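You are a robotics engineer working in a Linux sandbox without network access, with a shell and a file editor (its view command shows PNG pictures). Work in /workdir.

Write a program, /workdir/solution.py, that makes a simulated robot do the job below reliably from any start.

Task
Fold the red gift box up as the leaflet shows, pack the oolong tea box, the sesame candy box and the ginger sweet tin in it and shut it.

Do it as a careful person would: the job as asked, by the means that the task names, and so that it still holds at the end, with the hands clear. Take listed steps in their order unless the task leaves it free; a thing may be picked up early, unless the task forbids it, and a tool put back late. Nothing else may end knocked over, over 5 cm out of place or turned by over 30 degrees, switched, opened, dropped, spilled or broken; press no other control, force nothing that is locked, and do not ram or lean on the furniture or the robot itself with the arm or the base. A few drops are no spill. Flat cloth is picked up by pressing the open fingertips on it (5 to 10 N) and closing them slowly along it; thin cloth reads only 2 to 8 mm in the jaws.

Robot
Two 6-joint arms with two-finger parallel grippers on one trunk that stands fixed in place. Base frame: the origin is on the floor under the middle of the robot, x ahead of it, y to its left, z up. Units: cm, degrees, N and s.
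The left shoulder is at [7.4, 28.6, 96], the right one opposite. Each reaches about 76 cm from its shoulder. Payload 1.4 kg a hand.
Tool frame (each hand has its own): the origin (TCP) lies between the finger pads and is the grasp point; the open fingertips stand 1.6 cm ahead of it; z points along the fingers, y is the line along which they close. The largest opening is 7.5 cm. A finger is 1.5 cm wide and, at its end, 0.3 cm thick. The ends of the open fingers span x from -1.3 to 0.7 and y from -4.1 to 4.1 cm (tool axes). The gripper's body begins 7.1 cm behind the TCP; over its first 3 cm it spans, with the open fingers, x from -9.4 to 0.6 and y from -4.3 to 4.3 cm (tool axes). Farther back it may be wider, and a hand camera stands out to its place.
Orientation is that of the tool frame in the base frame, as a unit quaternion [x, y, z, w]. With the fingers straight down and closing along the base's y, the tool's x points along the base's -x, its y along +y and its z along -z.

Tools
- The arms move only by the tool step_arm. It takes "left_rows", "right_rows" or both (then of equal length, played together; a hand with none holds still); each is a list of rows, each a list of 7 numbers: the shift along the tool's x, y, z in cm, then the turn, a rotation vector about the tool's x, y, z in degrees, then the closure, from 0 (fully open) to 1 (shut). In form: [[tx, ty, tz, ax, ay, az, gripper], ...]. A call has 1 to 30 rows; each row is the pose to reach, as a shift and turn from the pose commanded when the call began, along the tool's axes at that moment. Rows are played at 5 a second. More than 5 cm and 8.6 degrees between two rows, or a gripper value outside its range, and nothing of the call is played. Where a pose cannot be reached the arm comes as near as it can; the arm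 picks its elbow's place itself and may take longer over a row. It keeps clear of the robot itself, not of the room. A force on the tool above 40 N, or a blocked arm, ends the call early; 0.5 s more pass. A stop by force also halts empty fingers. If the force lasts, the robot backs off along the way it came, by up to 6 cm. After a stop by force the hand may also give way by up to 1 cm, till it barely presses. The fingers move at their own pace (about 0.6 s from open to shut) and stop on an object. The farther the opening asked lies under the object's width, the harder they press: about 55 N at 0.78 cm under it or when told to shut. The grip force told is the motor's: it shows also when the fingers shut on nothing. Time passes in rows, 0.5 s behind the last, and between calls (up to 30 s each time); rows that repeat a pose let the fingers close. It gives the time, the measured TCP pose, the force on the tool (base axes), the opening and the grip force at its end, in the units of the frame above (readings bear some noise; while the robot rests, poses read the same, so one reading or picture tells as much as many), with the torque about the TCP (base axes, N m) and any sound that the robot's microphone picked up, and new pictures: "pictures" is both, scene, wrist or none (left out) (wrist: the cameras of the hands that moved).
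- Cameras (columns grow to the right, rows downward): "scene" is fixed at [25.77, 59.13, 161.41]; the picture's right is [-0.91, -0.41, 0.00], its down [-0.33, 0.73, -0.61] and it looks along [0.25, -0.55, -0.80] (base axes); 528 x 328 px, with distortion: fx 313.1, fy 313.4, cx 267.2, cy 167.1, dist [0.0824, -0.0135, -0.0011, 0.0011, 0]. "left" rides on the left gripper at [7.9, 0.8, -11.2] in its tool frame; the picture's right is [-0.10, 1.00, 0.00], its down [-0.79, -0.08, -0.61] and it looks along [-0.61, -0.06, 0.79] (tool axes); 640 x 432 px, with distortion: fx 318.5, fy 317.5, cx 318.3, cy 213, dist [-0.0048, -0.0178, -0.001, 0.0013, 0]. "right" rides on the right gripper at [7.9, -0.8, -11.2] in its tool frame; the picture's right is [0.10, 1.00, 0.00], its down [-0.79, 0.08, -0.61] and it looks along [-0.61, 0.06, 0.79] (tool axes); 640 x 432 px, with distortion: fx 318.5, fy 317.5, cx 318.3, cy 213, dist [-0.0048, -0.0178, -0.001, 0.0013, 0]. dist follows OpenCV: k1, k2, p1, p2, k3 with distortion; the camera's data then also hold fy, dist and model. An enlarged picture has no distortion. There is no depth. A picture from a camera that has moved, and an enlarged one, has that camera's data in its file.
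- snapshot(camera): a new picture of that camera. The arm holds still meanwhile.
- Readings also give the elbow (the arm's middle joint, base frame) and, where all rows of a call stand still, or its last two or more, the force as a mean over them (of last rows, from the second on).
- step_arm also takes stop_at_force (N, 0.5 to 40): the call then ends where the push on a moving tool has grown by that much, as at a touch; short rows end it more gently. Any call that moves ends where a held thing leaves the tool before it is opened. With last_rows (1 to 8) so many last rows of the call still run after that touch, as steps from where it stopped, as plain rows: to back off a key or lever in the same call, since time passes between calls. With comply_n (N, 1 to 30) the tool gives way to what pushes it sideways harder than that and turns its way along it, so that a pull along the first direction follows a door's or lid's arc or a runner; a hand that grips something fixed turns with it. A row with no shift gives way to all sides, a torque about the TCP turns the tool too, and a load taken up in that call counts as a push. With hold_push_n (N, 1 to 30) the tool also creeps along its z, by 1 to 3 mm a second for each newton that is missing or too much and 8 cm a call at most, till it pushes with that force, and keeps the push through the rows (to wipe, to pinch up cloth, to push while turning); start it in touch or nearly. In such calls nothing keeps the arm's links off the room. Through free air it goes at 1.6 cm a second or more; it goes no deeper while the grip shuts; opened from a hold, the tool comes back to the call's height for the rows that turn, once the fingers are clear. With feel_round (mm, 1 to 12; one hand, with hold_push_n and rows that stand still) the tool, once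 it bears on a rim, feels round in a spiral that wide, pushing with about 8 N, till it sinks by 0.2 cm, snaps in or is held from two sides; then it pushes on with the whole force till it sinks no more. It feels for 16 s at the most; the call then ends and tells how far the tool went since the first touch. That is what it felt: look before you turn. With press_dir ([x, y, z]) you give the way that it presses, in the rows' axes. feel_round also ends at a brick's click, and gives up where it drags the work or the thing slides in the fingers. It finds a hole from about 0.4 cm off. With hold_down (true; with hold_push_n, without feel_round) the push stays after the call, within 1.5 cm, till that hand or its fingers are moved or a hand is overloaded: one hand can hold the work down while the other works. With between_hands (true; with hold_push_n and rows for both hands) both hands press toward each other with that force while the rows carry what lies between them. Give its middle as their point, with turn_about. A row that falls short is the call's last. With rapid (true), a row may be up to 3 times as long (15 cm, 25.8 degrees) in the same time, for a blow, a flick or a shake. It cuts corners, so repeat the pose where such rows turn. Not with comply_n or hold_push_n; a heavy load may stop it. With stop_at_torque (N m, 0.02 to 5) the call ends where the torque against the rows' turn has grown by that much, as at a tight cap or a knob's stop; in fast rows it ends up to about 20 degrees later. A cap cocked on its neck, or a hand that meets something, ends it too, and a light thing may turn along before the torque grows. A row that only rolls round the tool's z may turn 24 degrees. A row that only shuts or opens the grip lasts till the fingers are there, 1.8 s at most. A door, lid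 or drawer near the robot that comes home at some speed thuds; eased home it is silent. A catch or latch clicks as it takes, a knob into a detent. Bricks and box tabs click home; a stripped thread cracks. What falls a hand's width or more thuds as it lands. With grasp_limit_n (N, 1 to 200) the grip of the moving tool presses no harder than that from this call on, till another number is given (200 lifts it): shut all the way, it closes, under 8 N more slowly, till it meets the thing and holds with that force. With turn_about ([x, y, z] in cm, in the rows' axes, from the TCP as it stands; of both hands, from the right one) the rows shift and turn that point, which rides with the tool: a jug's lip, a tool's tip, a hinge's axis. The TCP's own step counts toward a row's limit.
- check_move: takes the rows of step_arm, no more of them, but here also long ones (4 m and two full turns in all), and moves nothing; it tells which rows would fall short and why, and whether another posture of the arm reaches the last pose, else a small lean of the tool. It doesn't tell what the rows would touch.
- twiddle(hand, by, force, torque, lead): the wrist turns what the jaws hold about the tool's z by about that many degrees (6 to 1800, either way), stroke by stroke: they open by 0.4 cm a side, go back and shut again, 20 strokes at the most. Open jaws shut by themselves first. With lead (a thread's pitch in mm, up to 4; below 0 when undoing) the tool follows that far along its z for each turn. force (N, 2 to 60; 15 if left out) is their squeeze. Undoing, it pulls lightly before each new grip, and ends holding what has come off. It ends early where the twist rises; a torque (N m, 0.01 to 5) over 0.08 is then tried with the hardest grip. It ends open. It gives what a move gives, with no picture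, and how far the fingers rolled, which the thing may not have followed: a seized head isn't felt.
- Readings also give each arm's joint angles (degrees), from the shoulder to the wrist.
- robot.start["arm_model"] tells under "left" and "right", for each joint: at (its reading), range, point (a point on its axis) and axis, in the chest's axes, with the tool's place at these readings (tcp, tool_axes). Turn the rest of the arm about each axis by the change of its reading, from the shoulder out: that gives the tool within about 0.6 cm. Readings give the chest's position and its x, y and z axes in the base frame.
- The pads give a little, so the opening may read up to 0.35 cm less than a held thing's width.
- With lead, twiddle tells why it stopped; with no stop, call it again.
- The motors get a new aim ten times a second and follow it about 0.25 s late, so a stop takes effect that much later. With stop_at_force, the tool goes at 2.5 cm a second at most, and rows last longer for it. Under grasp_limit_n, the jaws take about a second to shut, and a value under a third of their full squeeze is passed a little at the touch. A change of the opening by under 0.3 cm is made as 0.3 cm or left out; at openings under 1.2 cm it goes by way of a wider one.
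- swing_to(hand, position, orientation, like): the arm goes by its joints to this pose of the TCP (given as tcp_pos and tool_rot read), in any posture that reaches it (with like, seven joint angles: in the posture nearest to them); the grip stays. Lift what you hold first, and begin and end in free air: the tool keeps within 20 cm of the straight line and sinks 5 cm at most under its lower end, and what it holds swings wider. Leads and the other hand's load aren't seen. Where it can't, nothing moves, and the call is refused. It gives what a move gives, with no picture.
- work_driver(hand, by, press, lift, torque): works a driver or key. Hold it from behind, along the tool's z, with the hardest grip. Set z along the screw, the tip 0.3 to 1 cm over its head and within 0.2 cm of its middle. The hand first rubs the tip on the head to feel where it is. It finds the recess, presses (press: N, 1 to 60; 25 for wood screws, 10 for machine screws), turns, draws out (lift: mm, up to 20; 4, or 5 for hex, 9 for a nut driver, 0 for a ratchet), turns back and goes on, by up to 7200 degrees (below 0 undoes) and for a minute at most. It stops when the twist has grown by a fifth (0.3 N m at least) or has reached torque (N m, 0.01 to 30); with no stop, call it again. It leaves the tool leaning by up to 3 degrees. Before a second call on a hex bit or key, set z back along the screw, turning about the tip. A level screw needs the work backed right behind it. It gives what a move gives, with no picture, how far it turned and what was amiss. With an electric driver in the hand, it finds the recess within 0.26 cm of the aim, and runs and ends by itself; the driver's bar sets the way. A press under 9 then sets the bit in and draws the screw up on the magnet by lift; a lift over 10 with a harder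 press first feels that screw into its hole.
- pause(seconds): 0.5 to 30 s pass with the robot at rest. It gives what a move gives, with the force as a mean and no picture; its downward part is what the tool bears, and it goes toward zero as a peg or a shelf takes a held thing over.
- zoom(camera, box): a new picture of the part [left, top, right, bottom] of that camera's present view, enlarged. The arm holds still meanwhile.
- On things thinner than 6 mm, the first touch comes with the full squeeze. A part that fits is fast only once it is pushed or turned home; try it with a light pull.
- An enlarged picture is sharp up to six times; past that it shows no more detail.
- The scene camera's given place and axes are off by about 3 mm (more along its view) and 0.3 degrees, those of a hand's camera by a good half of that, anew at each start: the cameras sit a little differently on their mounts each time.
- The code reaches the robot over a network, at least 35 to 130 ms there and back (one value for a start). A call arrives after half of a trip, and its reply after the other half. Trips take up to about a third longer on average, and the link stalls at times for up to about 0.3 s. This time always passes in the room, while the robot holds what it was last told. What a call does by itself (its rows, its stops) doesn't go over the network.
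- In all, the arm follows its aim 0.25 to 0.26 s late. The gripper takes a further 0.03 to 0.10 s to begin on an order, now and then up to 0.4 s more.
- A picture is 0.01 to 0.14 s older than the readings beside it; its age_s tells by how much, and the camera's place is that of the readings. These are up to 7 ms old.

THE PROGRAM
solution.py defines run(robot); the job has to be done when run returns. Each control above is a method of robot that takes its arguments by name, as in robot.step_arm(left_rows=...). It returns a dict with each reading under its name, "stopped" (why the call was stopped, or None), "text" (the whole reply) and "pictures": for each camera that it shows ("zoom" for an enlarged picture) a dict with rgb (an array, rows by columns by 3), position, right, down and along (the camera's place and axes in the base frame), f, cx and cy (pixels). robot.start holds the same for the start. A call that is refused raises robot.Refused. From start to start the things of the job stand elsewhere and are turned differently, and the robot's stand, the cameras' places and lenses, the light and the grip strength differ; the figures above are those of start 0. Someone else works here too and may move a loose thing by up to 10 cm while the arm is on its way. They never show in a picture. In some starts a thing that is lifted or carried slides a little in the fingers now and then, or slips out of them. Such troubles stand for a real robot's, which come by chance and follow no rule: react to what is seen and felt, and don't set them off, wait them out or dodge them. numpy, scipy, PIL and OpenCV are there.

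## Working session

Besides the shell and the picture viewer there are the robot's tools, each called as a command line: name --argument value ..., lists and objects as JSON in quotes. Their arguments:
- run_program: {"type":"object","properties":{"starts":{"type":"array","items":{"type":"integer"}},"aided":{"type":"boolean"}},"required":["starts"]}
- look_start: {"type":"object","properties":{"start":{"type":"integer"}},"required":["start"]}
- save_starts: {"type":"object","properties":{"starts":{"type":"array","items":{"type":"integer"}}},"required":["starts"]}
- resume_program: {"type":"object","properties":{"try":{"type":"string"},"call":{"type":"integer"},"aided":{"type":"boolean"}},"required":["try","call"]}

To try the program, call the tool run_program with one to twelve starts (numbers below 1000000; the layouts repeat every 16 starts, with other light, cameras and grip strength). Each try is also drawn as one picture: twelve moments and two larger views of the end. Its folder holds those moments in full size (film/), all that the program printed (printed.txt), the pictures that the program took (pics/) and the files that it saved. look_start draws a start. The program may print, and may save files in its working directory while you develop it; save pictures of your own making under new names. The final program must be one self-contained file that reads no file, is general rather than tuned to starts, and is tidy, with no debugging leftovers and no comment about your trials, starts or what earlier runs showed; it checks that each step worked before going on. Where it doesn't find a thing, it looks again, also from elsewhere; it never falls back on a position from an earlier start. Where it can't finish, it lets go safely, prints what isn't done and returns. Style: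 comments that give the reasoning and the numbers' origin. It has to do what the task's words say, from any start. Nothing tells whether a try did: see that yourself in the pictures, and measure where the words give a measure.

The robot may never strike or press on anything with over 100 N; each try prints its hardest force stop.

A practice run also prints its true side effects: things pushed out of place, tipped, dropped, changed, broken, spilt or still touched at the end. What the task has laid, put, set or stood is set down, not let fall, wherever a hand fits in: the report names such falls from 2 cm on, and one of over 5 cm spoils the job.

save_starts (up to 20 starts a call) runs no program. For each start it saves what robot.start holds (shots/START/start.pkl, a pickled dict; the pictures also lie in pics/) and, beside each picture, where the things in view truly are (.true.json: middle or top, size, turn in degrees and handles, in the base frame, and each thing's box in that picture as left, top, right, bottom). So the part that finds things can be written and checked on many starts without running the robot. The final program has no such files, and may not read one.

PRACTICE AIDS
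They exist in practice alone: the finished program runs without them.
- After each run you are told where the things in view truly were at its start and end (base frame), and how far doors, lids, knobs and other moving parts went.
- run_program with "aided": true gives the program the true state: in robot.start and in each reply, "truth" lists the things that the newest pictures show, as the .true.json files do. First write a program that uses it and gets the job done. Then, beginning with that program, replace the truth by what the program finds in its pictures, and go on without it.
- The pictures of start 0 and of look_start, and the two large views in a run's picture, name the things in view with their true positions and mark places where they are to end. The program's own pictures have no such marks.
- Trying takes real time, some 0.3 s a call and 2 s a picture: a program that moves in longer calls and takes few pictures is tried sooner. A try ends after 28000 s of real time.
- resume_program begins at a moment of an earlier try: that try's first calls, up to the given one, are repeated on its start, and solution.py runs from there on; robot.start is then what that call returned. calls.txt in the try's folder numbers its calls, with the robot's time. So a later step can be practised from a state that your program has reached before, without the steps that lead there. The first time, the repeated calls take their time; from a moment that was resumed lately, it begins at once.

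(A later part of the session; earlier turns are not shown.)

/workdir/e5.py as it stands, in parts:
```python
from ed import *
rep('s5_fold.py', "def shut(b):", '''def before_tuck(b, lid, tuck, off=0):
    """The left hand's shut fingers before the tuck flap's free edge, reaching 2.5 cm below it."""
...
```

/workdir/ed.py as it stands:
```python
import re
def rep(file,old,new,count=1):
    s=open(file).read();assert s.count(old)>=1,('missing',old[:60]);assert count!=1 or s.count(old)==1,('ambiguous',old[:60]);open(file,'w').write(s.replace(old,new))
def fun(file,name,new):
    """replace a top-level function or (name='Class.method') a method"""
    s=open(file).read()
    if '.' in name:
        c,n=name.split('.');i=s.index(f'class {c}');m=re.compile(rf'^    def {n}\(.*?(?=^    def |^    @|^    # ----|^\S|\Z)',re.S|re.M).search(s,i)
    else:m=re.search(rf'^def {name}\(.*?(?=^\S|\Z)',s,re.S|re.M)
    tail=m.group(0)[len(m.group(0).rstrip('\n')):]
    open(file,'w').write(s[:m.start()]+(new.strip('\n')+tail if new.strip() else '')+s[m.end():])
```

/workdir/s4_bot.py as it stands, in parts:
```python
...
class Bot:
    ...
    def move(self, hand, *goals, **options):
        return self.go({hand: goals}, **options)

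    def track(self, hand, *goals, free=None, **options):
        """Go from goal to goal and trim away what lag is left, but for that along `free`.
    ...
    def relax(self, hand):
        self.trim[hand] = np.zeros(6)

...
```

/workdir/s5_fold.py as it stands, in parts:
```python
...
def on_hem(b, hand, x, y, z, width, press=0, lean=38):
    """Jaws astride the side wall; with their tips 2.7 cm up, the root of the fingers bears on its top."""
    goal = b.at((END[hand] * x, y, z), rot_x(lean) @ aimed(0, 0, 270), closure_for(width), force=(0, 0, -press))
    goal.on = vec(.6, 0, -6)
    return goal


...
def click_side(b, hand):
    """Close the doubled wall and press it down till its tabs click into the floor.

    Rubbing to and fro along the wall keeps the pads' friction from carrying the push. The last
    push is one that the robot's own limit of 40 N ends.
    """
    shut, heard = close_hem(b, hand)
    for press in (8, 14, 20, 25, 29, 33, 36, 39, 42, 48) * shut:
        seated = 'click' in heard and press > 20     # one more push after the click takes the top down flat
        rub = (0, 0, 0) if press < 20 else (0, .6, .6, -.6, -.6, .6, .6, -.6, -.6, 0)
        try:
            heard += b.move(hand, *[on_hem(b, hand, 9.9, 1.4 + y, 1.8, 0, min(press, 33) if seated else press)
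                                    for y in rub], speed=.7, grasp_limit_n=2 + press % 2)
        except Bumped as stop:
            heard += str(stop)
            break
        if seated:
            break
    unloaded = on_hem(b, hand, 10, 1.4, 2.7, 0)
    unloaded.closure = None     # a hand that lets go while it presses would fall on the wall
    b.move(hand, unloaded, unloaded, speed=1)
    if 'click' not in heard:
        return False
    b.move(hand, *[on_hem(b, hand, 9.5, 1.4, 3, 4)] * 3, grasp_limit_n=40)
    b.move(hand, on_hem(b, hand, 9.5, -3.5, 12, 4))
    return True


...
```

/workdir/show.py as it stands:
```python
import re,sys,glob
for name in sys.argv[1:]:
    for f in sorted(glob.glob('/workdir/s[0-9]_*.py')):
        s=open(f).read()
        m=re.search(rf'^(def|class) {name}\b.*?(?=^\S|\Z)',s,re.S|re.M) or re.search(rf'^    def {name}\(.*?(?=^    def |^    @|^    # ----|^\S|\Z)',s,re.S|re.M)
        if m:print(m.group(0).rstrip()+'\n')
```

resume_program --try "091_start134" --call 452

```text
start 134: the program ran to its end; ended at 820 s after 68 calls; force stops 0; side effects: gift box front is still touched; gift box right side is still touched; gift box right inner is still touched; picture: runs/093_start134/film.png
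truly, at the start (base frame, cm): red gift box middle [37.0, 29.0, 74.1], turned -52.0 degrees; oolong tea box middle [58.6, -10.9, 75.5], turned 132.0 degrees; red gift box inside top [37.3, 29.2, 74.3], turned -52.0 degrees; sesame candy box middle [52.9, -16.0, 75.3], turned 132.0 degrees; ginger sweet tin middle [47.1, -21.2, 75.3], turned 132.0 degrees; red gift box front wall middle [29.3, 22.9, 74.1], turned to 0.0 degrees (shut 90.0, open 0.0); red gift box right front ear middle [37.4, 12.9, 74.1], turned to -0.0 degrees (shut 90.0, open 0.0); red gift box right outer wall middle [45.5, 18.2, 74.1], turned to 0.0 degrees (shut 90.0, open 0.0); red gift box right wall top middle [47.8, 15.3, 74.1], turned to 0.0 degrees (shut 90.0, open 0.0); red gift box left front ear middle [21.4, 33.1, 74.1], turned to -0.0 degrees (shut 90.0, open 0.0); red gift box right inner wall middle [50.1, 12.4, 74.1], turned to 0.0 degrees (shut 90.0, open 0.0); red gift box back wall middle [44.7, 35.1, 74.1], turned to -0.0 degrees (shut 90.0, open 0.0); red gift box right back ear middle [52.5, 24.9, 74.1], turned to 0.0 degrees (shut 90.0, open 0.0); red gift box left outer wall middle [28.4, 39.8, 74.1], turned to 0.0 degrees (shut 90.0, open 0.0); red gift box left wall top middle [26.1, 42.7, 74.1], turned to 0.0 degrees (shut 90.0, open 0.0); red gift box left back ear middle [36.6, 45.1, 74.1], turned to 0.0 degrees (shut 90.0, open 0.0)
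truly, at the end (base frame, cm): red gift box middle [43.1, 21.9, 74.2], turned -87.0 degrees; oolong tea box middle [58.6, -10.9, 75.5], turned 132.0 degrees; red gift box inside top [43.5, 21.9, 74.3], turned -87.0 degrees; sesame candy box middle [52.9, -16.0, 75.3], turned 132.0 degrees; red gift box right inner wall middle [43.6, 12.2, 77.9], turned to 120.1 degrees (shut 90.0, open 0.0); red gift box right outer wall middle [43.7, 11.6, 77.6], turned to 90.4 degrees (shut 90.0, open 0.0); red gift box right wall top middle [43.7, 11.9, 81.1], turned to 59.4 degrees (shut 90.0, open 0.0); red gift box right front ear middle [40.2, 11.7, 77.4], turned to 90.0 degrees (shut 90.0, open 0.0); red gift box right back ear middle [47.3, 12.1, 77.6], turned to 90.0 degrees (shut 90.0, open 0.0); red gift box left front ear middle [35.5, 34.3, 77.4], turned to -9.2 degrees (shut 90.0, open 0.0); red gift box front wall middle [36.7, 21.5, 77.5], turned to 90.5 degrees (shut 90.0, open 0.0); red gift box left outer wall middle [42.3, 35.6, 74.2], turned to 0.4 degrees (shut 90.0, open 0.0); red gift box back wall middle [49.6, 22.3, 77.6], turned to 87.3 degrees (shut 90.0, open 0.0); red gift box right lid wing middle [52.2, 10.6, 87.0], turned to 0.6 degrees (shut 90.0, open 0.0); red gift box left wall top middle [42.1, 39.3, 74.2], turned to -0.0 degrees (shut 90.0, open 0.0); red gift box left back ear middle [50.1, 34.9, 77.4], turned to -25.8 degrees (shut 90.0, open 0.0)
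truly, parts that move: red gift box front wall turns from 90 (shut) to 0 (open) degrees: 0 at the start, 0 to 90.5 on the way, 90.5 at the end; red gift box right front ear turns from 90 (shut) to 0 (open) degrees: -0 at the start, -0 to 90.1 on the way, 90 at the end; red gift box right outer wall turns from 90 (shut) to 0 (open) degrees: 0 at the start, 0 to 90.5 on the way, 90.4 at the end; red gift box right wall top turns from 90 (shut) to 0 (open) degrees: 0 at the start, 0 to 59.6 on the way, 59.4 at the end; red gift box left front ear turns from 90 (shut) to 0 (open) degrees: -0 at the start, -9.2 to -0 on the way, -9.2 at the end; red gift box right inner wall turns from 90 (shut) to 0 (open) degrees: 0 at the start, 0 to 123.2 on the way, 120.1 at the end; red gift box back wall turns from 90 (shut) to 0 (open) degrees: -0 at the start, -0 to 87.3 on the way, 87.3 at the end; red gift box right back ear turns from 90 (shut) to 0 (open) degrees: 0 at the start, 0 to 90 on the way, 90 at the end
0.9 8 200 -> 0.99 5.4  | 0.9 8 None -> 0.99 3.8  | 1.0 6 None -> 1.08 6.3  | 1.1 6 None -> 1.17 4.0  | 0.85 6 None -> 0.84 44.3 stopped in row 5 (right hand): the held thing left the tool; the commanded pose is now the measured one | 0.8 6 None -> 0.84 44.4  | 
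1.3 3 200 -> 1.14 3.8  | 0.8 5 None -> 0.81 45.6  | 0 6 None -> 0.84 45.9  | 0.85 5 None -> 0.87 19.4  | 0.85 5 None -> 0.87 18.3  | 
1.3 3 200 -> 1.29 1.5  | 0.8 5 None -> 0.81 46.6  | 0 6 None -> 0.84 46.6  | 0.85 5 None -> 0.9 17.7  | 0.85 5 None -> 0.87 16.8  | 
1.3 3 200 -> 1.29 1.3  | 0.8 5 None -> 0.84 35.1  | 0 6 None -> 0.84 34.5  | 0.85 5 None -> 0.93 12.9  | 0.85 5 None -> 0.84 44.5 stopped in row 2 (right hand): the held thing left the tool; the commanded pose is now the measured one | 
1.3 3 200 -> 1.35 1.1  | 0 7 35 -> 0.84 37.5  | 0 4 2 -> 0.84 37.6  | 0 7 35 -> 0.84 36.6  | 0 4 2 -> 0.84 37.3  | 
1.3 3 200 -> 1.35 0.5  | 0 7 35 -> 0.84 39.2  | 0 4 2 -> 0.84 38.9  | 0 7 35 -> 0.84 39.3  | 0 4 2 -> 0.84 38.9  | 
1.3 3 200 -> 1.35 0.5  | 0 7 35 -> 0.84 38.0  | 0 4 2 -> 0.84 38.2  | 0 7 35 -> 0.84 38.3  | 0 4 2 -> 0.84 38.1  | 
1.3 3 200 -> 1.26 1.5  | 0 7 45 -> 0.84 42.7  | 0 4 2 -> 0.84 42.5  | 0 7 45 -> 0.84 42.6  | 0 4 2 -> 0.84 42.8  | 
1.3 3 200 -> 1.35 0.8  | 0 7 45 -> 0.84 42.7  | 0 4 2 -> 0.84 43.7  | 0 7 45 -> 0.84 43.1  | 0 4 2 -> 0.84 42.5  | 
1.3 3 200 -> 1.35 1.2  | 0 7 6 -> 0.96 5.9  | 0 4 10 -> 0.84 30.1  | 0 4 14 -> 0.84 29.9  | 0 4 18 -> 0.84 30.0  | 0 4 2 -> 0.84 29.8  | 
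1.3 3 200 -> 1.2 2.3  | 0 7 6 -> 0.9 7.4  | 0 4 10 -> 0.9 6.1  | 0 4 14 -> 0.87 15.4  | 0 4 18 -> 0.87 15.5  | 0 4 2 -> 0.9 6.6  | 
1.3 3 200 -> 1.32 0.8  | 0 7 200 -> 0.81 49.8  | 0 4 2 -> 0.93 6.0  | 0 7 45 -> 0.81 56.2  | 0 4 2 -> 0.9 6.2  | 
1.3 3 200 -> 1.32 1.1  | 0 7 200 -> 0.81 55.6  | 0 4 2 -> 0.93 5.7  | 0 7 45 -> 0.81 56.4  | 0 4 2 -> 0.9 5.8  |
```

```bash
cd /workdir && for r in 091_start131 091_start132 091_start140 089_start126; do echo $r; grep -E "click_side|close_hem:2097|close_hem:208[0-9]" runs/$r/log.txt | grep -v "close_hem.* g [234][0-9]$" | sed 's/  */ /g; s/\[ /[/g' | cut -c1-150 | awk '/click_side/||last!~/close_hem/{if(p)print p;p="";print;last=$0;next}{p=$0;last=$0}' | head -24; done
```

```text
091_start131
 383 587.5 go close_hem:2097 r tip [9.8 1.2 3.9] goal [9.9 1.4 2.9] F [0.8 -1.9 6.2] w 1.48 g 5
 385 592.9 go close_hem:2097 r tip [10. 1.1 3.9] goal [9.9 1.4 2.9] F [1.7 -1.8 6.1] w 0.97 g 6
 386 595.0 go click_side:2114 r tip [10. 1.3 2.2] goal [9.9 1.4 1.8] F [2. -2. 7.2] w 0.97 g 4
 387 597.2 go click_side:2114 r tip [10. 1.2 1.4] goal [9.9 1.4 1.8] F [-2.5 0.4 12.8] w 0.94 g 2
 388 601.4 go click_side:2114 r tip [10.1 0.9 1. ] goal [9.9 1.4 1.8] F [1.4 -2.8 18.6] w 0.94 g 3
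 389 605.4 ! click_side:2114 ['r'] heard: click, click
 389 605.4 go click_side:2114 r tip [10.2 0.7 0.6] goal [9.9 1.4 1.8] F [-0.5 0.1 23.5] w 0.94 g 3
 390 609.1 go click_side:2114 r tip [10.3 0.5 0.2] goal [9.9 1.4 1.8] F [0.4 -0.4 26.4] w 0.94 g 4
 391 613.7 go click_side:2123 r tip [10.2 0.9 1.6] goal [10. 1.4 2.7] F [-1.3 0.9 -1.8] w 0.94 g 4
 392 614.9 go click_side:2126 r tip [9.1 1.6 3.4] goal [9.5 1.4 3. ] F [1.9 0.6 0.5] w 3.94 g 0
 393 616.2 go click_side:2127 r tip [9.2 -3.5 11.7] goal [9.5 -3.5 12. ] F [-4.2 2.2 -0.2] w 3.94 g 0
 539 822.6 go close_hem:2097 l tip [-9.6 1.6 3.5] goal [-9.9 1.4 2.9] F [-0.1 -4.1 9.7] w 1.91 g 5
 545 836.8 go close_hem:2097 l tip [-9.9 1.7 3.5] goal [-9.9 1.4 2.9] F [-1. -2.8 7.8] w 0.94 g 5
 546 838.7 ! click_side:2114 ['l'] heard: click, click
 546 838.7 go click_side:2114 l tip [-9.8 1.8 2.1] goal [-9.9 1.4 1.8] F [-0.8 0.5 6.7] w 0.94 g 4
 547 840.5 go click_side:2114 l tip [-9.8 1.4 1.4] goal [-9.9 1.4 1.8] F [0.3 3.7 7.2] w 0.94 g 3
 548 844.3 go click_side:2114 l tip [-9.9 1.1 1.2] goal [-9.9 1.4 1.8] F [-0.9 2.9 14.8] w 0.94 g 3
 549 848.1 go click_side:2114 l tip [-9.9 0.8 0.8] goal [-9.9 1.4 1.8] F [0.8 0.7 20.3] w 0.94 g 3
 550 851.2 go click_side:2123 l tip [-10.2 0.5 1.6] goal [-10. 1.4 2.7] F [-0.9 1.1 -4.5] w 0.97 g 4
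 551 852.4 go click_side:2126 l tip [-9.4 1.3 2.8] goal [-9.5 1.4 3. ] F [-0.2 0.6 -0.7] w 3.98 g 0
 552 853.8 go click_side:2127 l tip [-9.4 -3.4 11.6] goal [-9.5 -3.5 12. ] F [-0.4 -0. -1.2] w 3.98 g 0
091_start132
 500 724.5 go close_hem:2097 r tip [9.6 1.6 4.1] goal [9.9 1.4 2.9] F [1.8 -2.2 7.2] w 2.01 g 5
 510 750.3 go close_hem:2097 r tip [9.7 1.6 4.1] goal [9.9 1.4 2.9] F [2.2 -3.6 6.5] w 1.56 g 6
 535 814.7 go click_side:2114 r tip [10. 1.6 3.8] goal [9.9 1.4 1.8] F [3.6 -2.7 14.2] w 0.87 g 28
 536 816.9 go click_side:2114 r tip [10. 1.6 3.7] goal [9.9 1.4 1.8] F [2.7 -4.5 20.2] w 0.88 g 27
 537 821.0 go click_side:2114 r tip [10.1 1.6 3.5] goal [9.9 1.4 1.8] F [5.1 -6.1 25.3] w 0.88 g 28
 538 825.0 ! click_side:2114 ['r'] heard: click, click
 538 825.0 go click_side:2114 r tip [10.5 1.3 2.5] goal [9.9 1.4 1.8] F [4.2 -7.1 27.5] w 0.90 g 29
 539 828.9 go click_side:2114 r tip [10.6 1.3 2.3] goal [9.9 1.4 1.8] F [4.4 -7.4 31.3] w 0.90 g 29
 540 833.2 go click_side:2123 r tip [10. 1.8 3.8] goal [10. 1.4 2.7] F [4. -3.4 2.5] w 0.88 g 28
 541 834.4 go click_side:2126 r tip [9.5 1.3 2.8] goal [9.5 1.4 3. ] F [4. -3.6 0.7] w 4.00 g 0
 542 835.8 go click_side:2127 r tip [9.4 -3.5 11.4] goal [9.5 -3.5 12. ] F [0.2 1. -1.3] w 4.00 g 0
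 715 1087.8 go close_hem:2097 l tip [-9.5 2.1 3.5] goal [-9.9 1.4 2.9] F [0.2 -2.1 6.9] w 1.97 g 6
 719 1097.4 go close_hem:2097 l tip [-9.8 2. 3.5] goal [-9.9 1.4 2.9] F [-0.6 -0.4 5. ] w 0.94 g 4
 720 1099.4 ! click_side:2114 ['l'] heard: click, click
 720 1099.4 go click_side:2114 l tip [-9.9 2. 2.3] goal [-9.9 1.4 1.8] F [-1.2 -0.2 7.1] w 0.95 g 4
 721 1101.2 go click_side:2114 l tip [-10. 1.7 1.6] goal [-9.9 1.4 1.8] F [0.5 2.7 6.4] w 0.95 g 4
 722 1105.0 go click_side:2114 l tip [-9.9 1.5 1.4] goal [-9.9 1.4 1.8] F [-0.8 2.3 14.8] w 0.94 g 4
 723 1108.8 go click_side:2114 l tip [-10. 1. 1.] goal [-9.9 1.4 1.8] F [-0.4 3.4 19.9] w 0.95 g 4
 724 1112.0 go click_side:2123 l tip [-10.2 0.6 1.6] goal [-10. 1.4 2.7] F [-0.3 2. -5.5] w 0.95 g 5
 725 1113.2 go click_side:2126 l tip [-9.5 1.2 2.8] goal [-9.5 1.4 3. ] F [0.4 -0.1 -0.9] w 3.96 g 0
 726 1114.5 go click_side:2127 l tip [-9.4 -3.5 11.9] goal [-9.5 -3.5 12. ] F [0.1 1.6 -0.8] w 3.96 g 0
091_start140
 439 667.6 go close_hem:2097 r tip [9.8 1.5 4. ] goal [9.9 1.4 2.9] F [-0.3 -0.3 6.6] w 2.08 g 5
 447 688.6 go close_hem:2097 r tip [9.9 1.5 4.1] goal [9.9 1.4 2.9] F [4. -3.9 5.7] w 1.59 g 6
 474 759.2 go click_side:2114 r tip [10.2 1.6 3.9] goal [9.9 1.4 1.8] F [1.5 -4.1 15.1] w 0.85 g 37
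 475 761.5 go click_side:2114 r tip [10.2 1.5 3.7] goal [9.9 1.4 1.8] F [4.1 -5.3 20.9] w 0.85 g 37
 476 765.7 ! click_side:2114 ['r'] heard: click, click
 476 765.7 go click_side:2114 r tip [10.3 1.2 1.3] goal [9.9 1.4 1.8] F [2.1 -3.6 18.5] w 0.96 g 3
 477 769.8 go click_side:2114 r tip [10.4 0.8 0.8] goal [9.9 1.4 1.8] F [-0.2 -0.5 22.2] w 0.94 g 3
 478 773.8 go click_side:2123 r tip [10.4 1.1 1.9] goal [10. 1.4 2.7] F [1.3 -0.2 -0.9] w 0.94 g 3
 479 775.0 go click_side:2126 r tip [9.5 1.6 2.9] goal [9.5 1.4 3. ] F [1.4 -0.7 -0.4] w 3.94 g 0
 480 776.4 go click_side:2127 r tip [9.3 -3.3 11.8] goal [9.5 -3.5 12. ] F [-3.3 2.9 1.2] w 3.94 g 0
 632 993.8 go close_hem:2097 l tip [-10.2 1.6 3.2] goal [-9.9 1.4 2.9] F [-0.5 -2.6 3.5] w 0.92 g 6
 633 995.8 go click_side:2114 l tip [-10.2 1.6 2. ] goal [-9.9 1.4 1.8] F [-0.2 -0.7 5.8] w 0.92 g 5
 634 997.6 go click_side:2114 l tip [-10.2 1.4 1.4] goal [-9.9 1.4 1.8] F [0.1 2.1 6.4] w 0.92 g 5
 635 1001.5 go click_side:2114 l tip [-10.3 1.1 1.2] goal [-9.9 1.4 1.8] F [-0.6 2.5 14.5] w 0.92 g 6
 636 1005.3 go click_side:2114 l tip [-10.5 1. 1. ] goal [-9.9 1.4 1.8] F [0.8 4. 13. ] w 0.92 g 6
 637 1009.0 ! click_side:2114 ['l'] heard: click, click
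 637 1009.0 go click_side:2114 l tip [-10.4 0.6 0.8] goal [-9.9 1.4 1.8] F [-0.4 3. 21.3] w 0.93 g 4
 638 1012.6 go click_side:2114 l tip [-10.5 0.4 0.5] goal [-9.9 1.4 1.8] F [0.7 4.1 23.2] w 0.93 g 4
 639 1016.5 go click_side:2123 l tip [-10.5 0.3 1.3] goal [-10. 1.4 2.7] F [-0.4 1.1 -4.6] w 0.96 g 6
 640 1017.7 go click_side:2126 l tip [-9.5 1.6 3.1] goal [-9.5 1.4 3. ] F [0.6 0.1 -0.8] w 3.96 g 0
 641 1019.1 go click_side:2127 l tip [-9.5 -3.3 12. ] goal [-9.5 -3.5 12. ] F [-1. 1.3 -2. ] w 3.96 g 0
089_start126
 597 810.6 go close_hem:2084 r tip [9.3 1.3 3.8] goal [9.9 1.4 2.9] F [0.6 -1.8 6.6] w 2.11 g 6
 603 826.3 go close_hem:2084 r tip [9.7 1.4 3.9] goal [9.9 1.4 2.9] F [2.4 -2.5 5.4] w 1.66 g 6
 632 901.8 go click_side:2101 r tip [9.9 1.4 3.6] goal [9.9 1.4 1.8] F [4.7 -5. 13.1] w 0.85 g 42
 633 904.0 go click_side:2101 r tip [9.9 1.3 3.4] goal [9.9 1.4 1.8] F [4.6 -4.8 19. ] w 0.87 g 42
 634 908.0 ! click_side:2101 ['r'] heard: click, click
 634 908.0 go click_side:2101 r tip [10. 1.1 1. ] goal [9.9 1.4 1.8] F [0.4 -0.2 17.9] w 0.96 g 4
 635 912.0 go click_side:2101 r tip [10.2 0.8 0.6] goal [9.9 1.4 1.8] F [0.2 -0.6 24.5] w 0.96 g 3
 636 916.1 go click_side:2110 r tip [10.4 0.7 1.7] goal [10. 1.4 2.7] F [0.6 -1.9 -0.5] w 0.96 g 3
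 637 917.3 go click_side:2113 r tip [9.7 1.4 2.8] goal [9.5 1.4 3. ] F [5.9 -4. 0.2] w 3.96 g 0
 638 918.7 go click_side:2114 r tip [9.7 -3.4 11.4] goal [9.5 -3.5 12. ] F [-3.4 2.3 -0.2] w 3.96 g 0
 789 1131.3 go close_hem:2084 l tip [-9.4 1.6 3.2] goal [-9.9 1.4 2.9] F [0.7 -5. 8.4] w 2.29 g 6
 791 1136.1 go close_hem:2084 l tip [-9.9 1.8 3.1] goal [-9.9 1.4 2.9] F [-0.9 -2.8 6.8] w 0.94 g 6
 792 1138.1 go click_side:2101 l tip [-9.9 2. 1.8] goal [-9.9 1.4 1.8] F [0.3 -0.2 9.7] w 0.94 g 5
 793 1139.9 go click_side:2101 l tip [-9.9 1.9 1.7] goal [-9.9 1.4 1.8] F [2.4 0.1 14.7] w 0.94 g 4
 794 1143.8 go click_side:2101 l tip [-10. 1.6 1.4] goal [-9.9 1.4 1.8] F [0.8 1.2 19.6] w 0.94 g 5
 795 1147.4 go click_side:2101 l tip [-10.1 1.2 1.1] goal [-9.9 1.4 1.8] F [0.2 -0.6 24.9] w 0.94 g 5
 796 1150.6 go click_side:2110 l tip [-10.1 1.5 1.8] goal [-10. 1.4 2.7] F [-0.1 0.8 -3.5] w 0.94 g 5
 797 1151.8 go click_side:2113 l tip [-9.9 1.5 2.3] goal [-9.5 1.4 3. ] F [-0.6 0.1 -1.2] w 3.94 g 0
 798 1153.2 go click_side:2114 l tip [-9.6 -3.2 11.4] goal [-9.5 -3.5 12. ] F [0. 0.5 -1.4] w 3.94 g 0
```

```bash
cd /workdir && cat > e1.py <<'E'
from ed import *
fun('s5_fold.py','close_hem','''def slacken(b, hand):
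    """Hold the doubled wall loosely. Jaws that have met it under a limit may keep their force
    whatever limit follows; after a fresh grip with the full squeeze they take the new one."""
    heard = ''
    for _ in range(3):
        heard += b.move(hand, *[on_hem(b, hand, 9.9, 1.4, 2.9, 0, 3)] * 4, speed=.5, grasp_limit_n=2)
        if b.now[hand + '_gripper_force'] < SLACK:
            break
        for width, rows in ((1.3, 3), (0, 7)):
            heard += b.move(hand, *[on_hem(b, hand, 9.9, 1.4, 3.1, width)] * rows, grasp_limit_n=200)
    return heard


def close_hem(b, hand):
    """Squeeze the doubled wall till it is three cards thick: only then are the tabs over the slots."""
    for width, y, z in ((3.3, .8, 3.6), (2.1, 1.4, 3.2)):
        b.track(hand, *[on_hem(b, hand, 10.6 - width / 2, y, z, width)] * 2, speed=.7, grasp_limit_n=40)
    b.relax(hand)
    heard, shut = '', False
    for squeeze in (25, 35, *[45] * 3, *[200] * 13) * (b.width(hand) < 4):
        heard += b.move(hand, *[on_hem(b, hand, 9.9, 1.4, 3.1, 0, -4 * (squeeze > 30))] * 7, grasp_limit_n=squeeze)
        shut = b.width(hand) < .93
        heard += slacken(b, hand)       # tabs that scrape the floor have to lift the inner wall between the pads
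        if shut and b.width(hand) < 1:
            break
    return shut, heard
''')
rep('s5_fold.py','''        try:
            heard += b.move(hand, *[on_hem(b, hand, 9.9, 1.4 + y''','''        if b.now[hand + '_gripper_force'] > SLACK and not seated:
            heard += slacken(b, hand)
        try:
            heard += b.move(hand, *[on_hem(b, hand, 9.9, 1.4 + y''')
E
python3 e1.py; grep -n "^[A-Z_]* = " s5_fold.py | head; python3 show.py close_lid astride press_again fold_wing 2>/dev/null; sed -n '/^class Grip/,/^def let_go/p' s4_bot.py s5_fold.py
```

```text
76:NOTCHES = np.array([[(16.7, -7.2), (24.5, -6.5), (16.6, -11.4)], [(16.7, 7.2), (16.6, 11.4), (24.5, 6.5)],
78:NOTCHES = np.vstack([NOTCHES, NOTCHES[:, (0, 2, 1)] * (-1, 1), [[(0, -12.75), (1.3, -13.8), (-1.3, -13.8)]]])
304:LINE = -5       # X at which the hands lift these walls: holder and lifter in line, or the blank turns
414:FLOOR_HOLDER = rot_y(-18) @ aimed(90, 27, 180)      # the right hand, reaching over the front wall
415:BACKSTOP = aimed(88, 52, 180)
1014:RIGHT_PLACE = (42.5, 22, -89)   # the box's right end and flat side wall lie before the right arm
1015:LEFT_PLACE = (42.8, 12, -89)
def close_lid(b, choosy):
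    """The flap only passes behind the front wall when it is folded beyond 105. So lid and flap are
    held as a V between the fingers, which also leaves no net push that would slide the box.
    Tells whether the lid has gone all the way down."""
    def pushing(lid, tuck, push, width=JAWS):
        return astride(b, lid, tuck, (-push * sin(lid + tuck), push * cos(lid + tuck)), width)

    def sag():
        return b.goal['left'].p[2] - b.pose('left')[0][2]

    def give_up():
        b.move('left', *[Goal(*b.pose('left'), 0)] * 3)
        b.back_off('left', 10)
        return False

    b.approach('left', lambda: astride(b, b.angle('back wall', 'lid'), b.angle('tuck flap'), back=3),
               'lid', 'tuck flap')
    lid, tuck = b.angle('back wall', 'lid'), b.angle('tuck flap')
    gain = ramp(lid, (80, 1), (130, 0))     # a lid that leans forward already has no room to follow
    b.move('left', astride(b, lid, tuck, back=1), speed=2)
    way = zip((0, 1, 2, 5, 8, 10), (*np.linspace(tuck, 94, 4), 101, 106), (1, 3, 4, 5, 6, 6))
    b.track('left', *[pushing(lid + gain * more, t, push) for more, t, push in way], speed=1)
    before = sag()
    b.move('left', *[pushing(lid + gain * 10, 106, 6, width) for width in (6.8, 6.1, 5.4, 4.7)], speed=1)
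    if choosy and sag() - before > 1.6:         # held that low, the flap would be creased flat and lose its spring
        return give_up()
    way = ((13, 108, 4.4), (17, 112, 4.1), (21, 115, 4.1))
    b.track('left', *[astride(b, lid + gain * more, t, (1, -6), width) for more, t, width in way], speed=1)
    way = [*np.arange(142, lid + gain * 21 + 2, -6)[::-1], 147]
    b.track('left', *[astride(b, a, 115, (0, ramp(a, (100, -6), (150, -4))), 4.1) for a in way], speed=1)
    squeeze = b.now['left_gripper_force']       # 2 to 3 N while the V springs against the fingers
    b.see('left', guess={'lid': (57, 6), 'tuck flap': (114, 10)}, moved=2)
    if squeeze < 1 and b.angle('tuck flap') < 104:
        return give_up()
    b.track('left', *[astride(b, a, 115, (0, -4), 4.1) for a in (152, 156, 159)], speed=1)
    # Turning the hand upright about the rear fingertip lets the flap spring against the wall.
    b.move('left', *[on_lid(b, 160, 5, *how) for how in ((42, 4.4), (35, 4.9), (29, 5.8), (22, JAWS))], speed=1)
    return press_lid(b, ((164, 6), (169, 7), (174, 8), (179, 9), (181, 14)))

def astride(b, lid, tuck, force=(0, 0), width=JAWS, back=0):
    """The left hand astride the tuck's crease, its front finger 3.7 cm down the flap's outer face."""
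    R = rot_x(ramp(lid + tuck, (137, 17), (180, 6), (195, 0), (215, -9), (276, 48))) @ rot_y(-27) @ DOWN
    angles, closure = {'lid': lid - b.angle('back wall'), 'tuck flap': tuck}, closure_for(width)
    place = b.box.point('tuck flap', (0, TUCK_CREASE + 3.7, -.2 - back), angles)
    return b.at(place, R, closure, finger(R, (0, 1, 0), closure), (0, *force))

def press_again(b):
    b.box.angles.update({'lid': 85, 'tuck flap': 90})
    b.approach('left', lambda: on_lid(b, 172, 0, 15, back=4))
    return press_lid(b, ((172, 2), (177, 9), (181, 14), (183, 20)))

def fold_wing(b, hand):
    lid = None      # as it rests before the push

    def entry(angle):
        nonlocal lid
        lid = b.angle('lid')
        return [wing(angle - 10, radius=8.5), wing(angle - 14, radius=7), wing(angle - 20)]

    def wing(angle, *how, **more):
        return on_wing(b, hand, angle, *how, lid=lid, **more)

    keys = [(hand, wing(a, radius=r)) for a, r in ((-10, 8.5), (60, 4), (150, 4))]
    keys += [(h, Grip.pose(b.box, h, True)) for h in END]
    hold(b, OTHER[hand], b.best_place((42.5, 12, -91), keys), wide=True)
    fold_flap(b, hand, hand + ' lid wing', wing, entry, {'lid': 9})
    b.park(hand)

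class Grip:
    """One hand's pinch on the front wall, by which the box is carried and held down."""

    def __init__(self, b, hand, wide):
        self.b, self.hand, self.wide = b, hand, wide
        b.approach(hand, lambda: Grip.pose(b.box, hand, wide, min(90, b.angle('front wall')), 12, .4), 'front wall')
        self.box, self.angle = b.box.copy(), min(90, b.angle('front wall'))
        b.move(hand, self.at(self.angle, 9, .4), self.at(self.angle, closure=.4), speed=2)
        b.move(hand, self.at(self.angle), self.at(self.angle), grasp_limit_n=45)

    @staticmethod
    def pose(box, hand, wide, angle=90, radius=4.8, closure=1, press=0, lift=0):
        """The hand leans toward its own end of the box; `wide` leaves the room over the box free."""
        s = END[hand]
        x, lean = (4.5, 47) if wide else (6.5, 34) if hand == 'left' else (5.5, 25)
        R = box.R @ rot_x(90 - angle) @ rot_y(s * lean) @ aimed(0, 0, 90 - 90 * s)
        place = vec(s * x, -DEPTH - radius * cos(angle), HALF_CARD + lift + radius * sin(angle))
        return Goal(box.origin + box.R @ place, R, closure, vec(0, 0, -press) if press else None)

    def at(self, *how, **more):
        return Grip.pose(self.box, self.hand, self.wide, *how, **more)

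    def holds(self):
        """Card between the pads reads 0.2 cm, and the box has to be where the hand took it."""
        slip = (self.b.box.place - self.box.place) / (2, 2, 7)
        return .08 < self.b.width(self.hand) < .8 and np.abs(slip).max() < 1

    def carry(self, goal):
        b, arm = self.b, self.b.arm[self.hand]

        def holder_gap(place):
            pose = Grip.pose(Box(place), self.hand, self.wide, self.angle)
            q, miss = arm.solve(pose.p, pose.R)
            return min(arm.slack(q) / 3 - 2 * miss, trunk_gap(arm.spheres(q, 1)) + 1.5)

        slip, goals = self.box.place - b.box.place, []
        for place in way_to(b, goal, holder_gap):
            start = self.box.place
            for self.box.place in np.linspace(start, place + slip, int(np.abs((place - start) / (2, 2, 5)).max()) + 2)[1:]:
                goals.append(self.at(self.angle, lift=.15))
        b.relax(self.hand)
        b.move(self.hand, *goals, speed=1.5, turn=4)
        short = (goals[-1].p - b.pose(self.hand)[0])[:2]
        if np.linalg.norm(short) > 2.5:     # more than the arm's usual lag: it has not got there
            self.box.place[:2] -= short
        b.box.place = self.box.place - slip

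    def press(self, angle, force=13):
        """Hold the box down, with the front wall at this angle."""
        self.b.move(self.hand, self.at(angle, press=force), speed=1)
        self.angle = self.b.box.angles['front wall'] = angle

    def stand(self):
        """Bring the front wall exactly upright."""
        self.b.track(self.hand, self.at(max(self.angle, 86), press=5), self.at(90, press=5), speed=1)
        self.press(90, 14)

    def release(self):
        b, hand = self.b, self.hand
        b.track(hand, self.at(max(self.angle, 86), press=5), self.at(89, press=5), speed=1)
        b.relax(hand)
        b.move(hand, self.at(89))
        b.move(hand, self.at(89, closure=.4), self.at(89, closure=.4))
        b.move(hand, self.at(87, 12, .4), speed=2)


def let_go(b):
```

```bash
cd /workdir && python3 - <<'E'
from ed import *
rep('s5_fold.py','''def slacken(b, hand):''','''SLACK = 12      # N; the jaws read 3 to 7 under a limit of 2, and over 25 when they have kept their force


def slacken(b, hand):''')
E
for s in 131 132 135 136 137 138 139 140; do echo == $s; awk '/STEP 15/{f=1} f' runs/091_start$s/log.txt | grep -E " see | ! |FAILED|go (open_lid|__init__:1359)" | grep -v "joints allow" | sed 's/  */ /g; s/\[ /[/g; s/[LR]walltop=[^ ]*//g; s/[LR]inner=[^ ]*//g' | awk '{$2="";print}' | cut -c1-130 | sed -n 4,30p | awk '/go open_lid/{n++; if(n%3!=1)next} {print}' | head -16; done
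```

```text
== 131
850  see shut:2331 [42. 11. -91.4] err [0.4 -0.1 0.6] lid=28(27) tuckflap=68(68) hits [134, 115]
854  see __init__:1357 [42.4 11.2 -90. ] err [0.4 -0. -0. ] front=90(89) lid=15(15) hits [153, 30]
855  go __init__:1359 r tip [3.3 -6.6 3.8] goal [3.3 -6.4 3.9] F [-0.5 0.4 1.3] w 4.45 g 0
859  see hold:1436 [41.8 10.6 -91.9] err [0.4 -0. 0. ] lid=19(21) hits [129]
860  go open_lid:2306 l tip [-1.9 -8.2 16.5] goal [-1.2 -9.2 16.8] F [-0. 0.2 0.4] w 1.25 g 0
863  see open_lid:2306 [41.8 10.6 -92.1] err [0.4 -0.1 -0.2] lid=20(21) tuckflap=69(68) hits [124, 74, 18]
866  go open_lid:2309 l tip [-1.9 -1.6 18.9] goal [-2. -1.3 18.9] F [-1.7 -4.5 -1.4] w 0.00 g 10
869  go open_lid:2309 l tip [-2. 4.9 20.8] goal [-2. 4.8 20.8] F [-0.2 -4.5 -0.8] w 0.00 g 10
872  go open_lid:2309 l tip [-2.1 11.2 20.2] goal [-2. 11.3 20.1] F [-1.1 -4.9 -0.7] w 0.00 g 10
878  see open_lid:2313 [41.8 10.5 -92. ] err [0.4 -0.1 -0. ] lid=-15(-12) tuckflap=55(54) hits [103, 59, 26]
879  go open_lid:2314 l tip [-26.8 -10.5 20.3] goal [-27.1 -11.8 20.3] F [0.5 0.2 -0.5] w 0.00 g 10
888  see __init__:1357 [41.7 10.5 -92.4] err [0.3 -0.2 -0.4] front=90(89) hits [100, 48]
889  go __init__:1359 l tip [-3.4 -6.2 3.9] goal [-3.3 -6.4 3.9] F [-0.5 0.7 1.3] w 4.45 g 0
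893  see hold:1436 [42. 10.3 -92.8] err [0.4 -0.2 0.2] hits [92]
903  see close_lid:2249 [42. 10.4 -92.5] err [0.4 -0.1 0.5] lid=-13(-11) tuckflap=56(54) hits [173, 30]
924  see close_lid:2265 [43.1 10.4 -91.3] err [0.4 -0.1 0.7] lid=66(58) tuckflap=97(105) hits [66, 45]
== 132
1016  see shut:2331 [41.7 11.5 -91.1] err [0.2 -0.1 0.2] lid=29(27) tuckflap=72(72) hits [111, 107]
1019  see __init__:1357 [43.6 12.6 -88.9] err [0.1 -0.1 0.4] front=90(90) lid=29(60) tuckflap=72(85) hits [59, 1]
1022  see __init__:1357 [45.3 13.4 -87.6] err [0.2 -0.1 0.7] front=90(90) lid=28(59) tuckflap=72(86) hits [60, 0]
1023  go __init__:1359 r tip [2.7 -7. 4.2] goal [3.3 -6.4 3.9] F [1.9 -4.6 1.5] w 4.45 g 0
1033  see hold:1440 [48.7 14.2 -79.4] err [0.2 -0. -0.1] front=90(90) tuckflap=72(63) hits [126, 63]
1036  see hold:1440 [48.7 14.2 -79.4] err [0.2 -0. -0.1] front=90(90) tuckflap=71(63) hits [128, 62]
1039  see __init__:1357 [50. 15.6 -77.6] err [0.3 -0.1 0.7] front=90(90) tuckflap=71(92) hits [119, 18]
1040  go __init__:1359 r tip [2.9 -5.8 4.9] goal [3.3 -6.4 3.9] F [0.2 -0.2 2. ] w 4.45 g 0
1044  see hold:1436 [42.7 12.4 -91.2] err [-0.2 0.1 0.1] tilt 1 lid=32(36) tuckflap=71(105) hits [64]
1045  go open_lid:2306 l tip [-1.8 -10.7 13.6] goal [-2. -11.1 13.6] F [-0.3 1.4 0.2] w 0.00 g 37
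1048  see open_lid:2306 [42.8 12.4 -91.3] err [-0.2 0.1 0. ] lid=34(36) tuckflap=70(105) hits [61, 42, 5]
1051  go open_lid:2309 l tip [-1.9 -4. 17.2] goal [-2. -4. 17.2] F [-0.8 -2.2 -1. ] w 0.00 g 37
1054  go open_lid:2309 l tip [-2.1 2.9 20.5] goal [-2. 2.9 20.5] F [-0.4 -2.3 -0.6] w 0.00 g 37
1057  go open_lid:2309 l tip [-2. 10.7 20.2] goal [-2. 10.7 20.2] F [-0.7 -3.9 -2.1] w 0.00 g 37
1063  see open_lid:2313 [42.8 12.4 -91.7] err [-0.1 0.1 0.6] lid=33(36) tuckflap=11(105) hits [84, 24, 6]
1064  go open_lid:2314 l tip [-25.1 -11.5 20.5] goal [-25.6 -12.1 20.1] F [-0.5 2.5 1.3] w 0.00 g 37
== 135
1065  see shut:2331 [41. 10.9 -91.6] err [0. -0.1 -0.1] lid=30(28) tuckflap=71(71) hits [86, 100]
1069  see __init__:1357 [42. 15.1 -94.5] err [-0. -0. -0.] front=90(90) hits [135, 46]
1071  see __init__:1357 [42. 15.1 -94.6] err [-0. -0. -0.1] front=90(90) hits [131, 48]
1074  see __init__:1357 [43. 19.5 -98.6] err [0. -0. -0.2] front=90(90) hits [162, 36]
1076  see __init__:1357 [43. 19.5 -98.7] err [0. -0. -0.2] front=90(90) hits [165, 34]
1079  see __init__:1357 [44.2 23.1 -99.7] err [0. 0.1 -0.2] front=90(90) lid=23(23) Rlidwing=88(81) hits [145, 36]
1081  see __init__:1357 [44.2 23.1 -99.6] err [0. 0.1 -0.1] front=90(90) Rlidwing=88(81) hits [151, 39]
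1082  ! __init__:1359 ['r'] right hand out of reach, approached as far as the arm can: row 3 (row 3: the arm would meet the other 
1083  ! __init__:1359 ['r'] right hand out of reach, approached as far as the arm can: row 1 (row 1: the arm would meet the other 
1084  ! __init__:1359 ['r'] right hand out of reach, approached as far as the arm can: row 1 (row 1: the arm would meet the other 
1085  ! __init__:1359 ['r'] right hand out of reach, approached as far as the arm can: row 1 (row 1: the arm would meet the other 
1085  go __init__:1359 r tip [3.8 -6.6 9.1] goal [3.3 -6.4 3.9] F [13.5 -4. 5.3] w 4.50 g 1
1086  ! __init__:1360 ['r'] right hand out of reach, approached as far as the arm can: row 1 (row 1: the arm would meet the other 
1087  ! __init__:1360 ['r'] right hand out of reach, approached as far as the arm can: row 1 (row 1: the arm would meet the other 
1088  ! __init__:1360 ['r'] right hand out of reach, approached as far as the arm can: row 1 (row 1: the arm would meet the other 
1089  ! release:1411 ['r'] right hand out of reach, approached as far as the arm can: row 1 (row 1: the arm would meet the other a
== 136
887  see shut:2331 [41.2 11.3 -91.2] err [0.1 -0.1 -0.2] lid=30(29) tuckflap=70(71) hits [140, 106]
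890  see __init__:1357 [42.1 15.9 -95.1] err [0.1 -0.2 -0.2] front=90(90) lid=33(29) hits [145, 25]
892  see __init__:1357 [42.2 15.9 -95.4] err [0.1 -0.2 -0.4] front=90(90) lid=29(29) hits [153, 29]
895  see __init__:1357 [43.2 20.5 -99.1] err [0.1 -0.1 -0.1] front=90(90) hits [160, 26]
897  see __init__:1357 [43.2 20.5 -99.1] err [0.1 -0.1 -0.1] front=90(90) hits [162, 25]
900  see __init__:1357 [44.6 24.2 -100.9] err [0.1 -0.1 0.1] front=90(90) hits [161, 32]
902  see __init__:1357 [44.7 24.3 -101. ] err [0.1 -0.2 0. ] front=90(90) hits [157, 31]
903  ! __init__:1359 ['r'] right hand out of reach, approached as far as the arm can: row 5 (row 5: the arm would meet the other a
904  ! __init__:1359 ['r'] right hand out of reach, approached as far as the arm can: row 1 (row 1: the arm would meet the other a
904  go __init__:1359 r tip [3.6 -5.8 7.5] goal [3.3 -6.4 3.9] F [6.8 -1.7 0.9] w 4.43 g 0
905  ! __init__:1360 ['r'] right hand out of reach, approached as far as the arm can: row 1 (row 1: the arm would meet the other a
906  ! __init__:1360 ['r'] right hand out of reach, approached as far as the arm can: row 1 (row 1: the arm would meet the other a
907  ! release:1411 ['r'] right hand out of reach, approached as far as the arm can: row 1 (row 1: the arm would meet the other ar
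908  ! release:1411 ['r'] right hand out of reach, approached as far as the arm can: row 1 (row 1: the arm would meet the other ar
909  ! release:1411 ['r'] right hand out of reach, approached as far as the arm can: row 1 (row 1: the arm would meet the other ar
910  ! release:1411 ['r'] right hand out of reach, approached as far as the arm can: row 1 (row 1: the arm would meet the other ar
== 137
911  see close_lid:2265 [41.8 11.9 -91.2] err [0.1 -0.1 -0.5] lid=66(58) tuckflap=100(114) hits [74, 43]
917  see shut:2331 [41.9 11.8 -91.3] err [0.1 -0.1 -0.5] lid=32(30) tuckflap=70(71) hits [117, 109]
920  see __init__:1357 [43.8 12.2 -87.2] err [0.1 -0.1 -0.5] front=90(90) lid=33(60) tuckflap=70(78) hits [65, 0]
923  see __init__:1357 [45.4 12.5 -83.9] err [0.1 -0.1 -0.2] front=90(90) lid=36(61) tuckflap=70(79) hits [76, 0]
924  go __init__:1359 r tip [2.7 -6.8 4.5] goal [3.3 -6.4 3.9] F [0.3 -0.2 2.5] w 4.47 g 0
934  see hold:1440 [49.1 13.1 -76. ] err [0.2 -0.2 -0.2] front=90(90) lid=30(30) tuckflap=67(58) hits [122, 57]
936  see hold:1440 [49.1 13.1 -76. ] err [0.2 -0.2 -0.2] front=90(90) tuckflap=65(58) hits [132, 59]
940  see __init__:1357 [50.9 14. -69.5] err [0.2 -0. -0.8] front=90(90) lid=26(26) tuckflap=66(71) hits [105, 44]
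943  see __init__:1357 [52.8 15.2 -62.6] err [0.1 -0. 0.2] front=90(90) tuckflap=68(74) hits [104, 44]
946  see __init__:1357 [53.3 16. -61. ] err [0.1 0. -0.2] front=90(90) lid=29(31) tuckflap=69(76) hits [108, 39]
947  go __init__:1359 r tip [3.9 -8.7 4.2] goal [3.3 -6.4 3.9] F [0.7 -0.7 1.9] w 4.47 g 0
957  see hold:1440 [54.7 17.7 -57.3] err [0.2 -0.1 -0.5] front=90(90) tuckflap=68(63) hits [149, 34]
960  see __init__:1357 [54.7 17.8 -57.3] err [0.2 -0.1 -0.5] front=90(90) tuckflap=67(63) hits [137, 62]
961  go __init__:1359 r tip [3.5 -11.5 3.8] goal [3.3 -6.4 3.9] F [-0.4 -5. 0.2] w 4.47 g 0
966  see hold:1436 [54.7 17.8 -57.2] err [0.2 -0.1 -0.4] hits [147]
968  see hold:1436 [54.7 17.8 -57.1] err [0.2 -0.1 -0.3] hits [149]
== 138
938  see shut:2331 [41.5 11.1 -91.7] err [-0. -0.1 -0.9] lid=29(28) tuckflap=66(66) hits [85, 117]
942  see __init__:1357 [42.6 11.5 -89.4] err [0. -0.1 -0.6] front=90(89) lid=28(24) tuckflap=66(81) hits [69, 20]
943  go __init__:1359 r tip [2.8 -6.2 4.7] goal [3.3 -6.4 3.9] F [-0.1 0.3 2.7] w 4.46 g 0
947  see hold:1436 [42.3 11.6 -92.9] err [0. -0.1 -1.1] lid=23(23) hits [94]
948  go open_lid:2306 l tip [-2. -8.7 16.1] goal [-2. -8.6 16.7] F [0.8 0.4 -0.2] w 0.61 g 0
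951  see open_lid:2306 [42.3 11.6 -93.1] err [-0.1 -0.1 -0.3] lid=22(23) tuckflap=67(66) hits [120, 95, 15]
954  go open_lid:2309 l tip [-2.1 -2. 18.8] goal [-2. -1.7 18.8] F [0.5 -3. -1. ] w 0.00 g 11
957  go open_lid:2309 l tip [-2. 4.8 21. ] goal [-2. 4.6 20.9] F [-0.5 -4.2 -1.8] w 0.00 g 11
960  go open_lid:2309 l tip [-1.9 11.3 20.3] goal [-2. 11.3 20.2] F [0.9 -5.5 -1.6] w 0.00 g 12
966  see open_lid:2313 [42.3 11.6 -92.7] err [0. -0.1 0.1] lid=-13(-11) tuckflap=54(53) hits [139, 71, 25]
967  go open_lid:2314 l tip [-25.8 -11.2 20.3] goal [-26.1 -11.2 20.6] F [2. -1.7 -0.4] w 0.00 g 11
976  see __init__:1357 [42.3 11.6 -92.6] err [-0. -0.1 0.1] front=90(89) hits [153, 43]
977  go __init__:1359 l tip [-3.5 -6.1 4. ] goal [-3.3 -6.4 3.9] F [1. -0.6 0.5] w 4.46 g 0
982  see hold:1436 [41.5 11.4 -91. ] err [-0. -0. -0.2] hits [144]
992  see close_lid:2249 [41.5 11.3 -90.9] err [0.1 -0.1 -0.1] lid=-11(-10) tuckflap=53(53) hits [156, 46]
1013  see close_lid:2265 [41.7 11.2 -91.2] err [0. -0.1 -0.4] lid=60(56) tuckflap=98(110) hits [77, 26]
== 139
951  see __init__:1357 [40.5 11.2 -91.3] err [0.1 -0.2 -0.2] front=90(89) hits [150, 52]
952  go __init__:1359 l tip [-3.5 -6.3 4. ] goal [-3.3 -6.4 3.9] F [1.3 -3. 1. ] w 4.49 g 0
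957  see hold:1436 [39.7 11.3 -91.1] err [0. -0.2 -0. ] hits [152]
967  see close_lid:2249 [39.7 11.3 -91.1] err [0. -0.2 0. ] lid=-16(-17) tuckflap=68(68) hits [150, 61]
989  see close_lid:2265 [39.7 11.4 -91. ] err [-0. -0.1 0.1] lid=59(58) tuckflap=114(114) hits [63, 12]
995  see shut:2331 [39.5 11.4 -91.3] err [-0.2 -0.1 -0.2] lid=30(29) tuckflap=68(69) hits [81, 116]
998  see __init__:1357 [40.7 11.9 -88.8] err [0.1 -0. 0.3] front=90(89) lid=31(26) tuckflap=69(90) hits [61, 19]
999  go __init__:1359 r tip [2.8 -6.1 4.6] goal [3.3 -6.4 3.9] F [1.1 -1.9 1.6] w 4.42 g 0
1003  see hold:1436 [41.7 12. -90.6] err [0. -0.1 0.5] lid=31(20) tuckflap=69(90) hits [47]
1004  go open_lid:2306 l tip [-2. -10.5 14.1] goal [-2.4 -10.3 13.5] F [-1.1 -2.9 -1. ] w 1.22 g 0
1007  see open_lid:2306 [41.7 11.9 -90.6] err [0. -0.2 0.5] lid=18(20) tuckflap=90(90) hits [74, 90, 15]
1012  see open_lid:2306 [41.8 11.9 -90.6] err [0.1 -0.2 0.5] lid=18(20) tuckflap=91(90) hits [67, 75, 14]
1014  go open_lid:2309 l tip [-2.1 -3.5 15.4] goal [-2. -2.9 15.6] F [-0.9 -3.9 0. ] w 0.00 g 4
1017  go open_lid:2309 l tip [-1.9 1.9 18.4] goal [-2. 1.8 18.3] F [-1.6 -4.6 -0.2] w 0.00 g 4
1020  go open_lid:2309 l tip [-2. 7.5 19.1] goal [-2. 7.4 19. ] F [0.1 -3. -0.5] w 0.00 g 4
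1024  go open_lid:2312 l tip [-1.9 -1.9 18.2] goal [-2. -2. 18.3] F [0.6 3. 1.3] w 0.00 g 4
== 140
933  see shut:2331 [41.5 11.9 -90.1] err [0. -0. -0.1] lid=29(28) tuckflap=71(70) hits [77, 109]
937  see __init__:1357 [42.7 12.6 -88.1] err [-0.1 0. -0.1] front=90(89) tuckflap=72(90) hits [69, 15]
938  go __init__:1359 r tip [2.8 -6.2 4.4] goal [3.3 -6.4 3.9] F [1.1 -0.4 2. ] w 4.42 g 0
942  see hold:1436 [43.2 11.2 -85.4] err [0.9 -0.3 5.5] lid=27(21) hits [50]
950  see hold:1440 [42.8 11.1 -88.2] err [0.6 -0.3 2.8] front=90(89) lid=22(21) tuckflap=70(56) hits [54, 44]
954  see __init__:1357 [43.8 10.9 -83.5] err [0.8 -0.3 4.4] front=90(89) lid=17(14) tuckflap=69(64) hits [53, 17]
955  go __init__:1359 r tip [3.2 -6.3 4. ] goal [3.3 -6.4 3.9] F [1. -0.4 1.2] w 4.54 g 0
959  see hold:1436 [41.7 10.7 -91.8] err [0.1 -0. 0.1] hits [71]
960  go open_lid:2306 l tip [-1.9 -8.4 16.1] goal [-2.5 -8.6 15.9] F [0.5 1.7 -0.5] w 0.00 g 10
963  see open_lid:2306 [41.7 10.7 -92.1] err [0.1 -0. -0.1] lid=20(22) tuckflap=67(67) hits [65, 81, 14]
966  go open_lid:2309 l tip [-2. -1.7 18.9] goal [-2. -1.4 19. ] F [-0.7 -4.5 -2.7] w 0.00 g 10
969  go open_lid:2309 l tip [-2. 4.9 21. ] goal [-2. 4.8 20.9] F [-0.7 -4.3 0.3] w 0.00 g 11
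972  go open_lid:2309 l tip [-2. 11.3 20.2] goal [-2. 11.3 20.1] F [-0.3 -3.8 -0.3] w 0.00 g 11
978  see open_lid:2313 [41.6 10.8 -92.4] err [0.1 0. -0.5] lid=-13(-11) tuckflap=56(55) hits [100, 60, 25]
979  go open_lid:2314 l tip [-26.6 -10.5 20.3] goal [-26.6 -11. 20.4] F [-0.1 1.7 0.4] w 0.00 g 10
988  see __init__:1357 [41.7 10.8 -92.3] err [0.1 0. 0.7] front=90(89) hits [149, 48]
```

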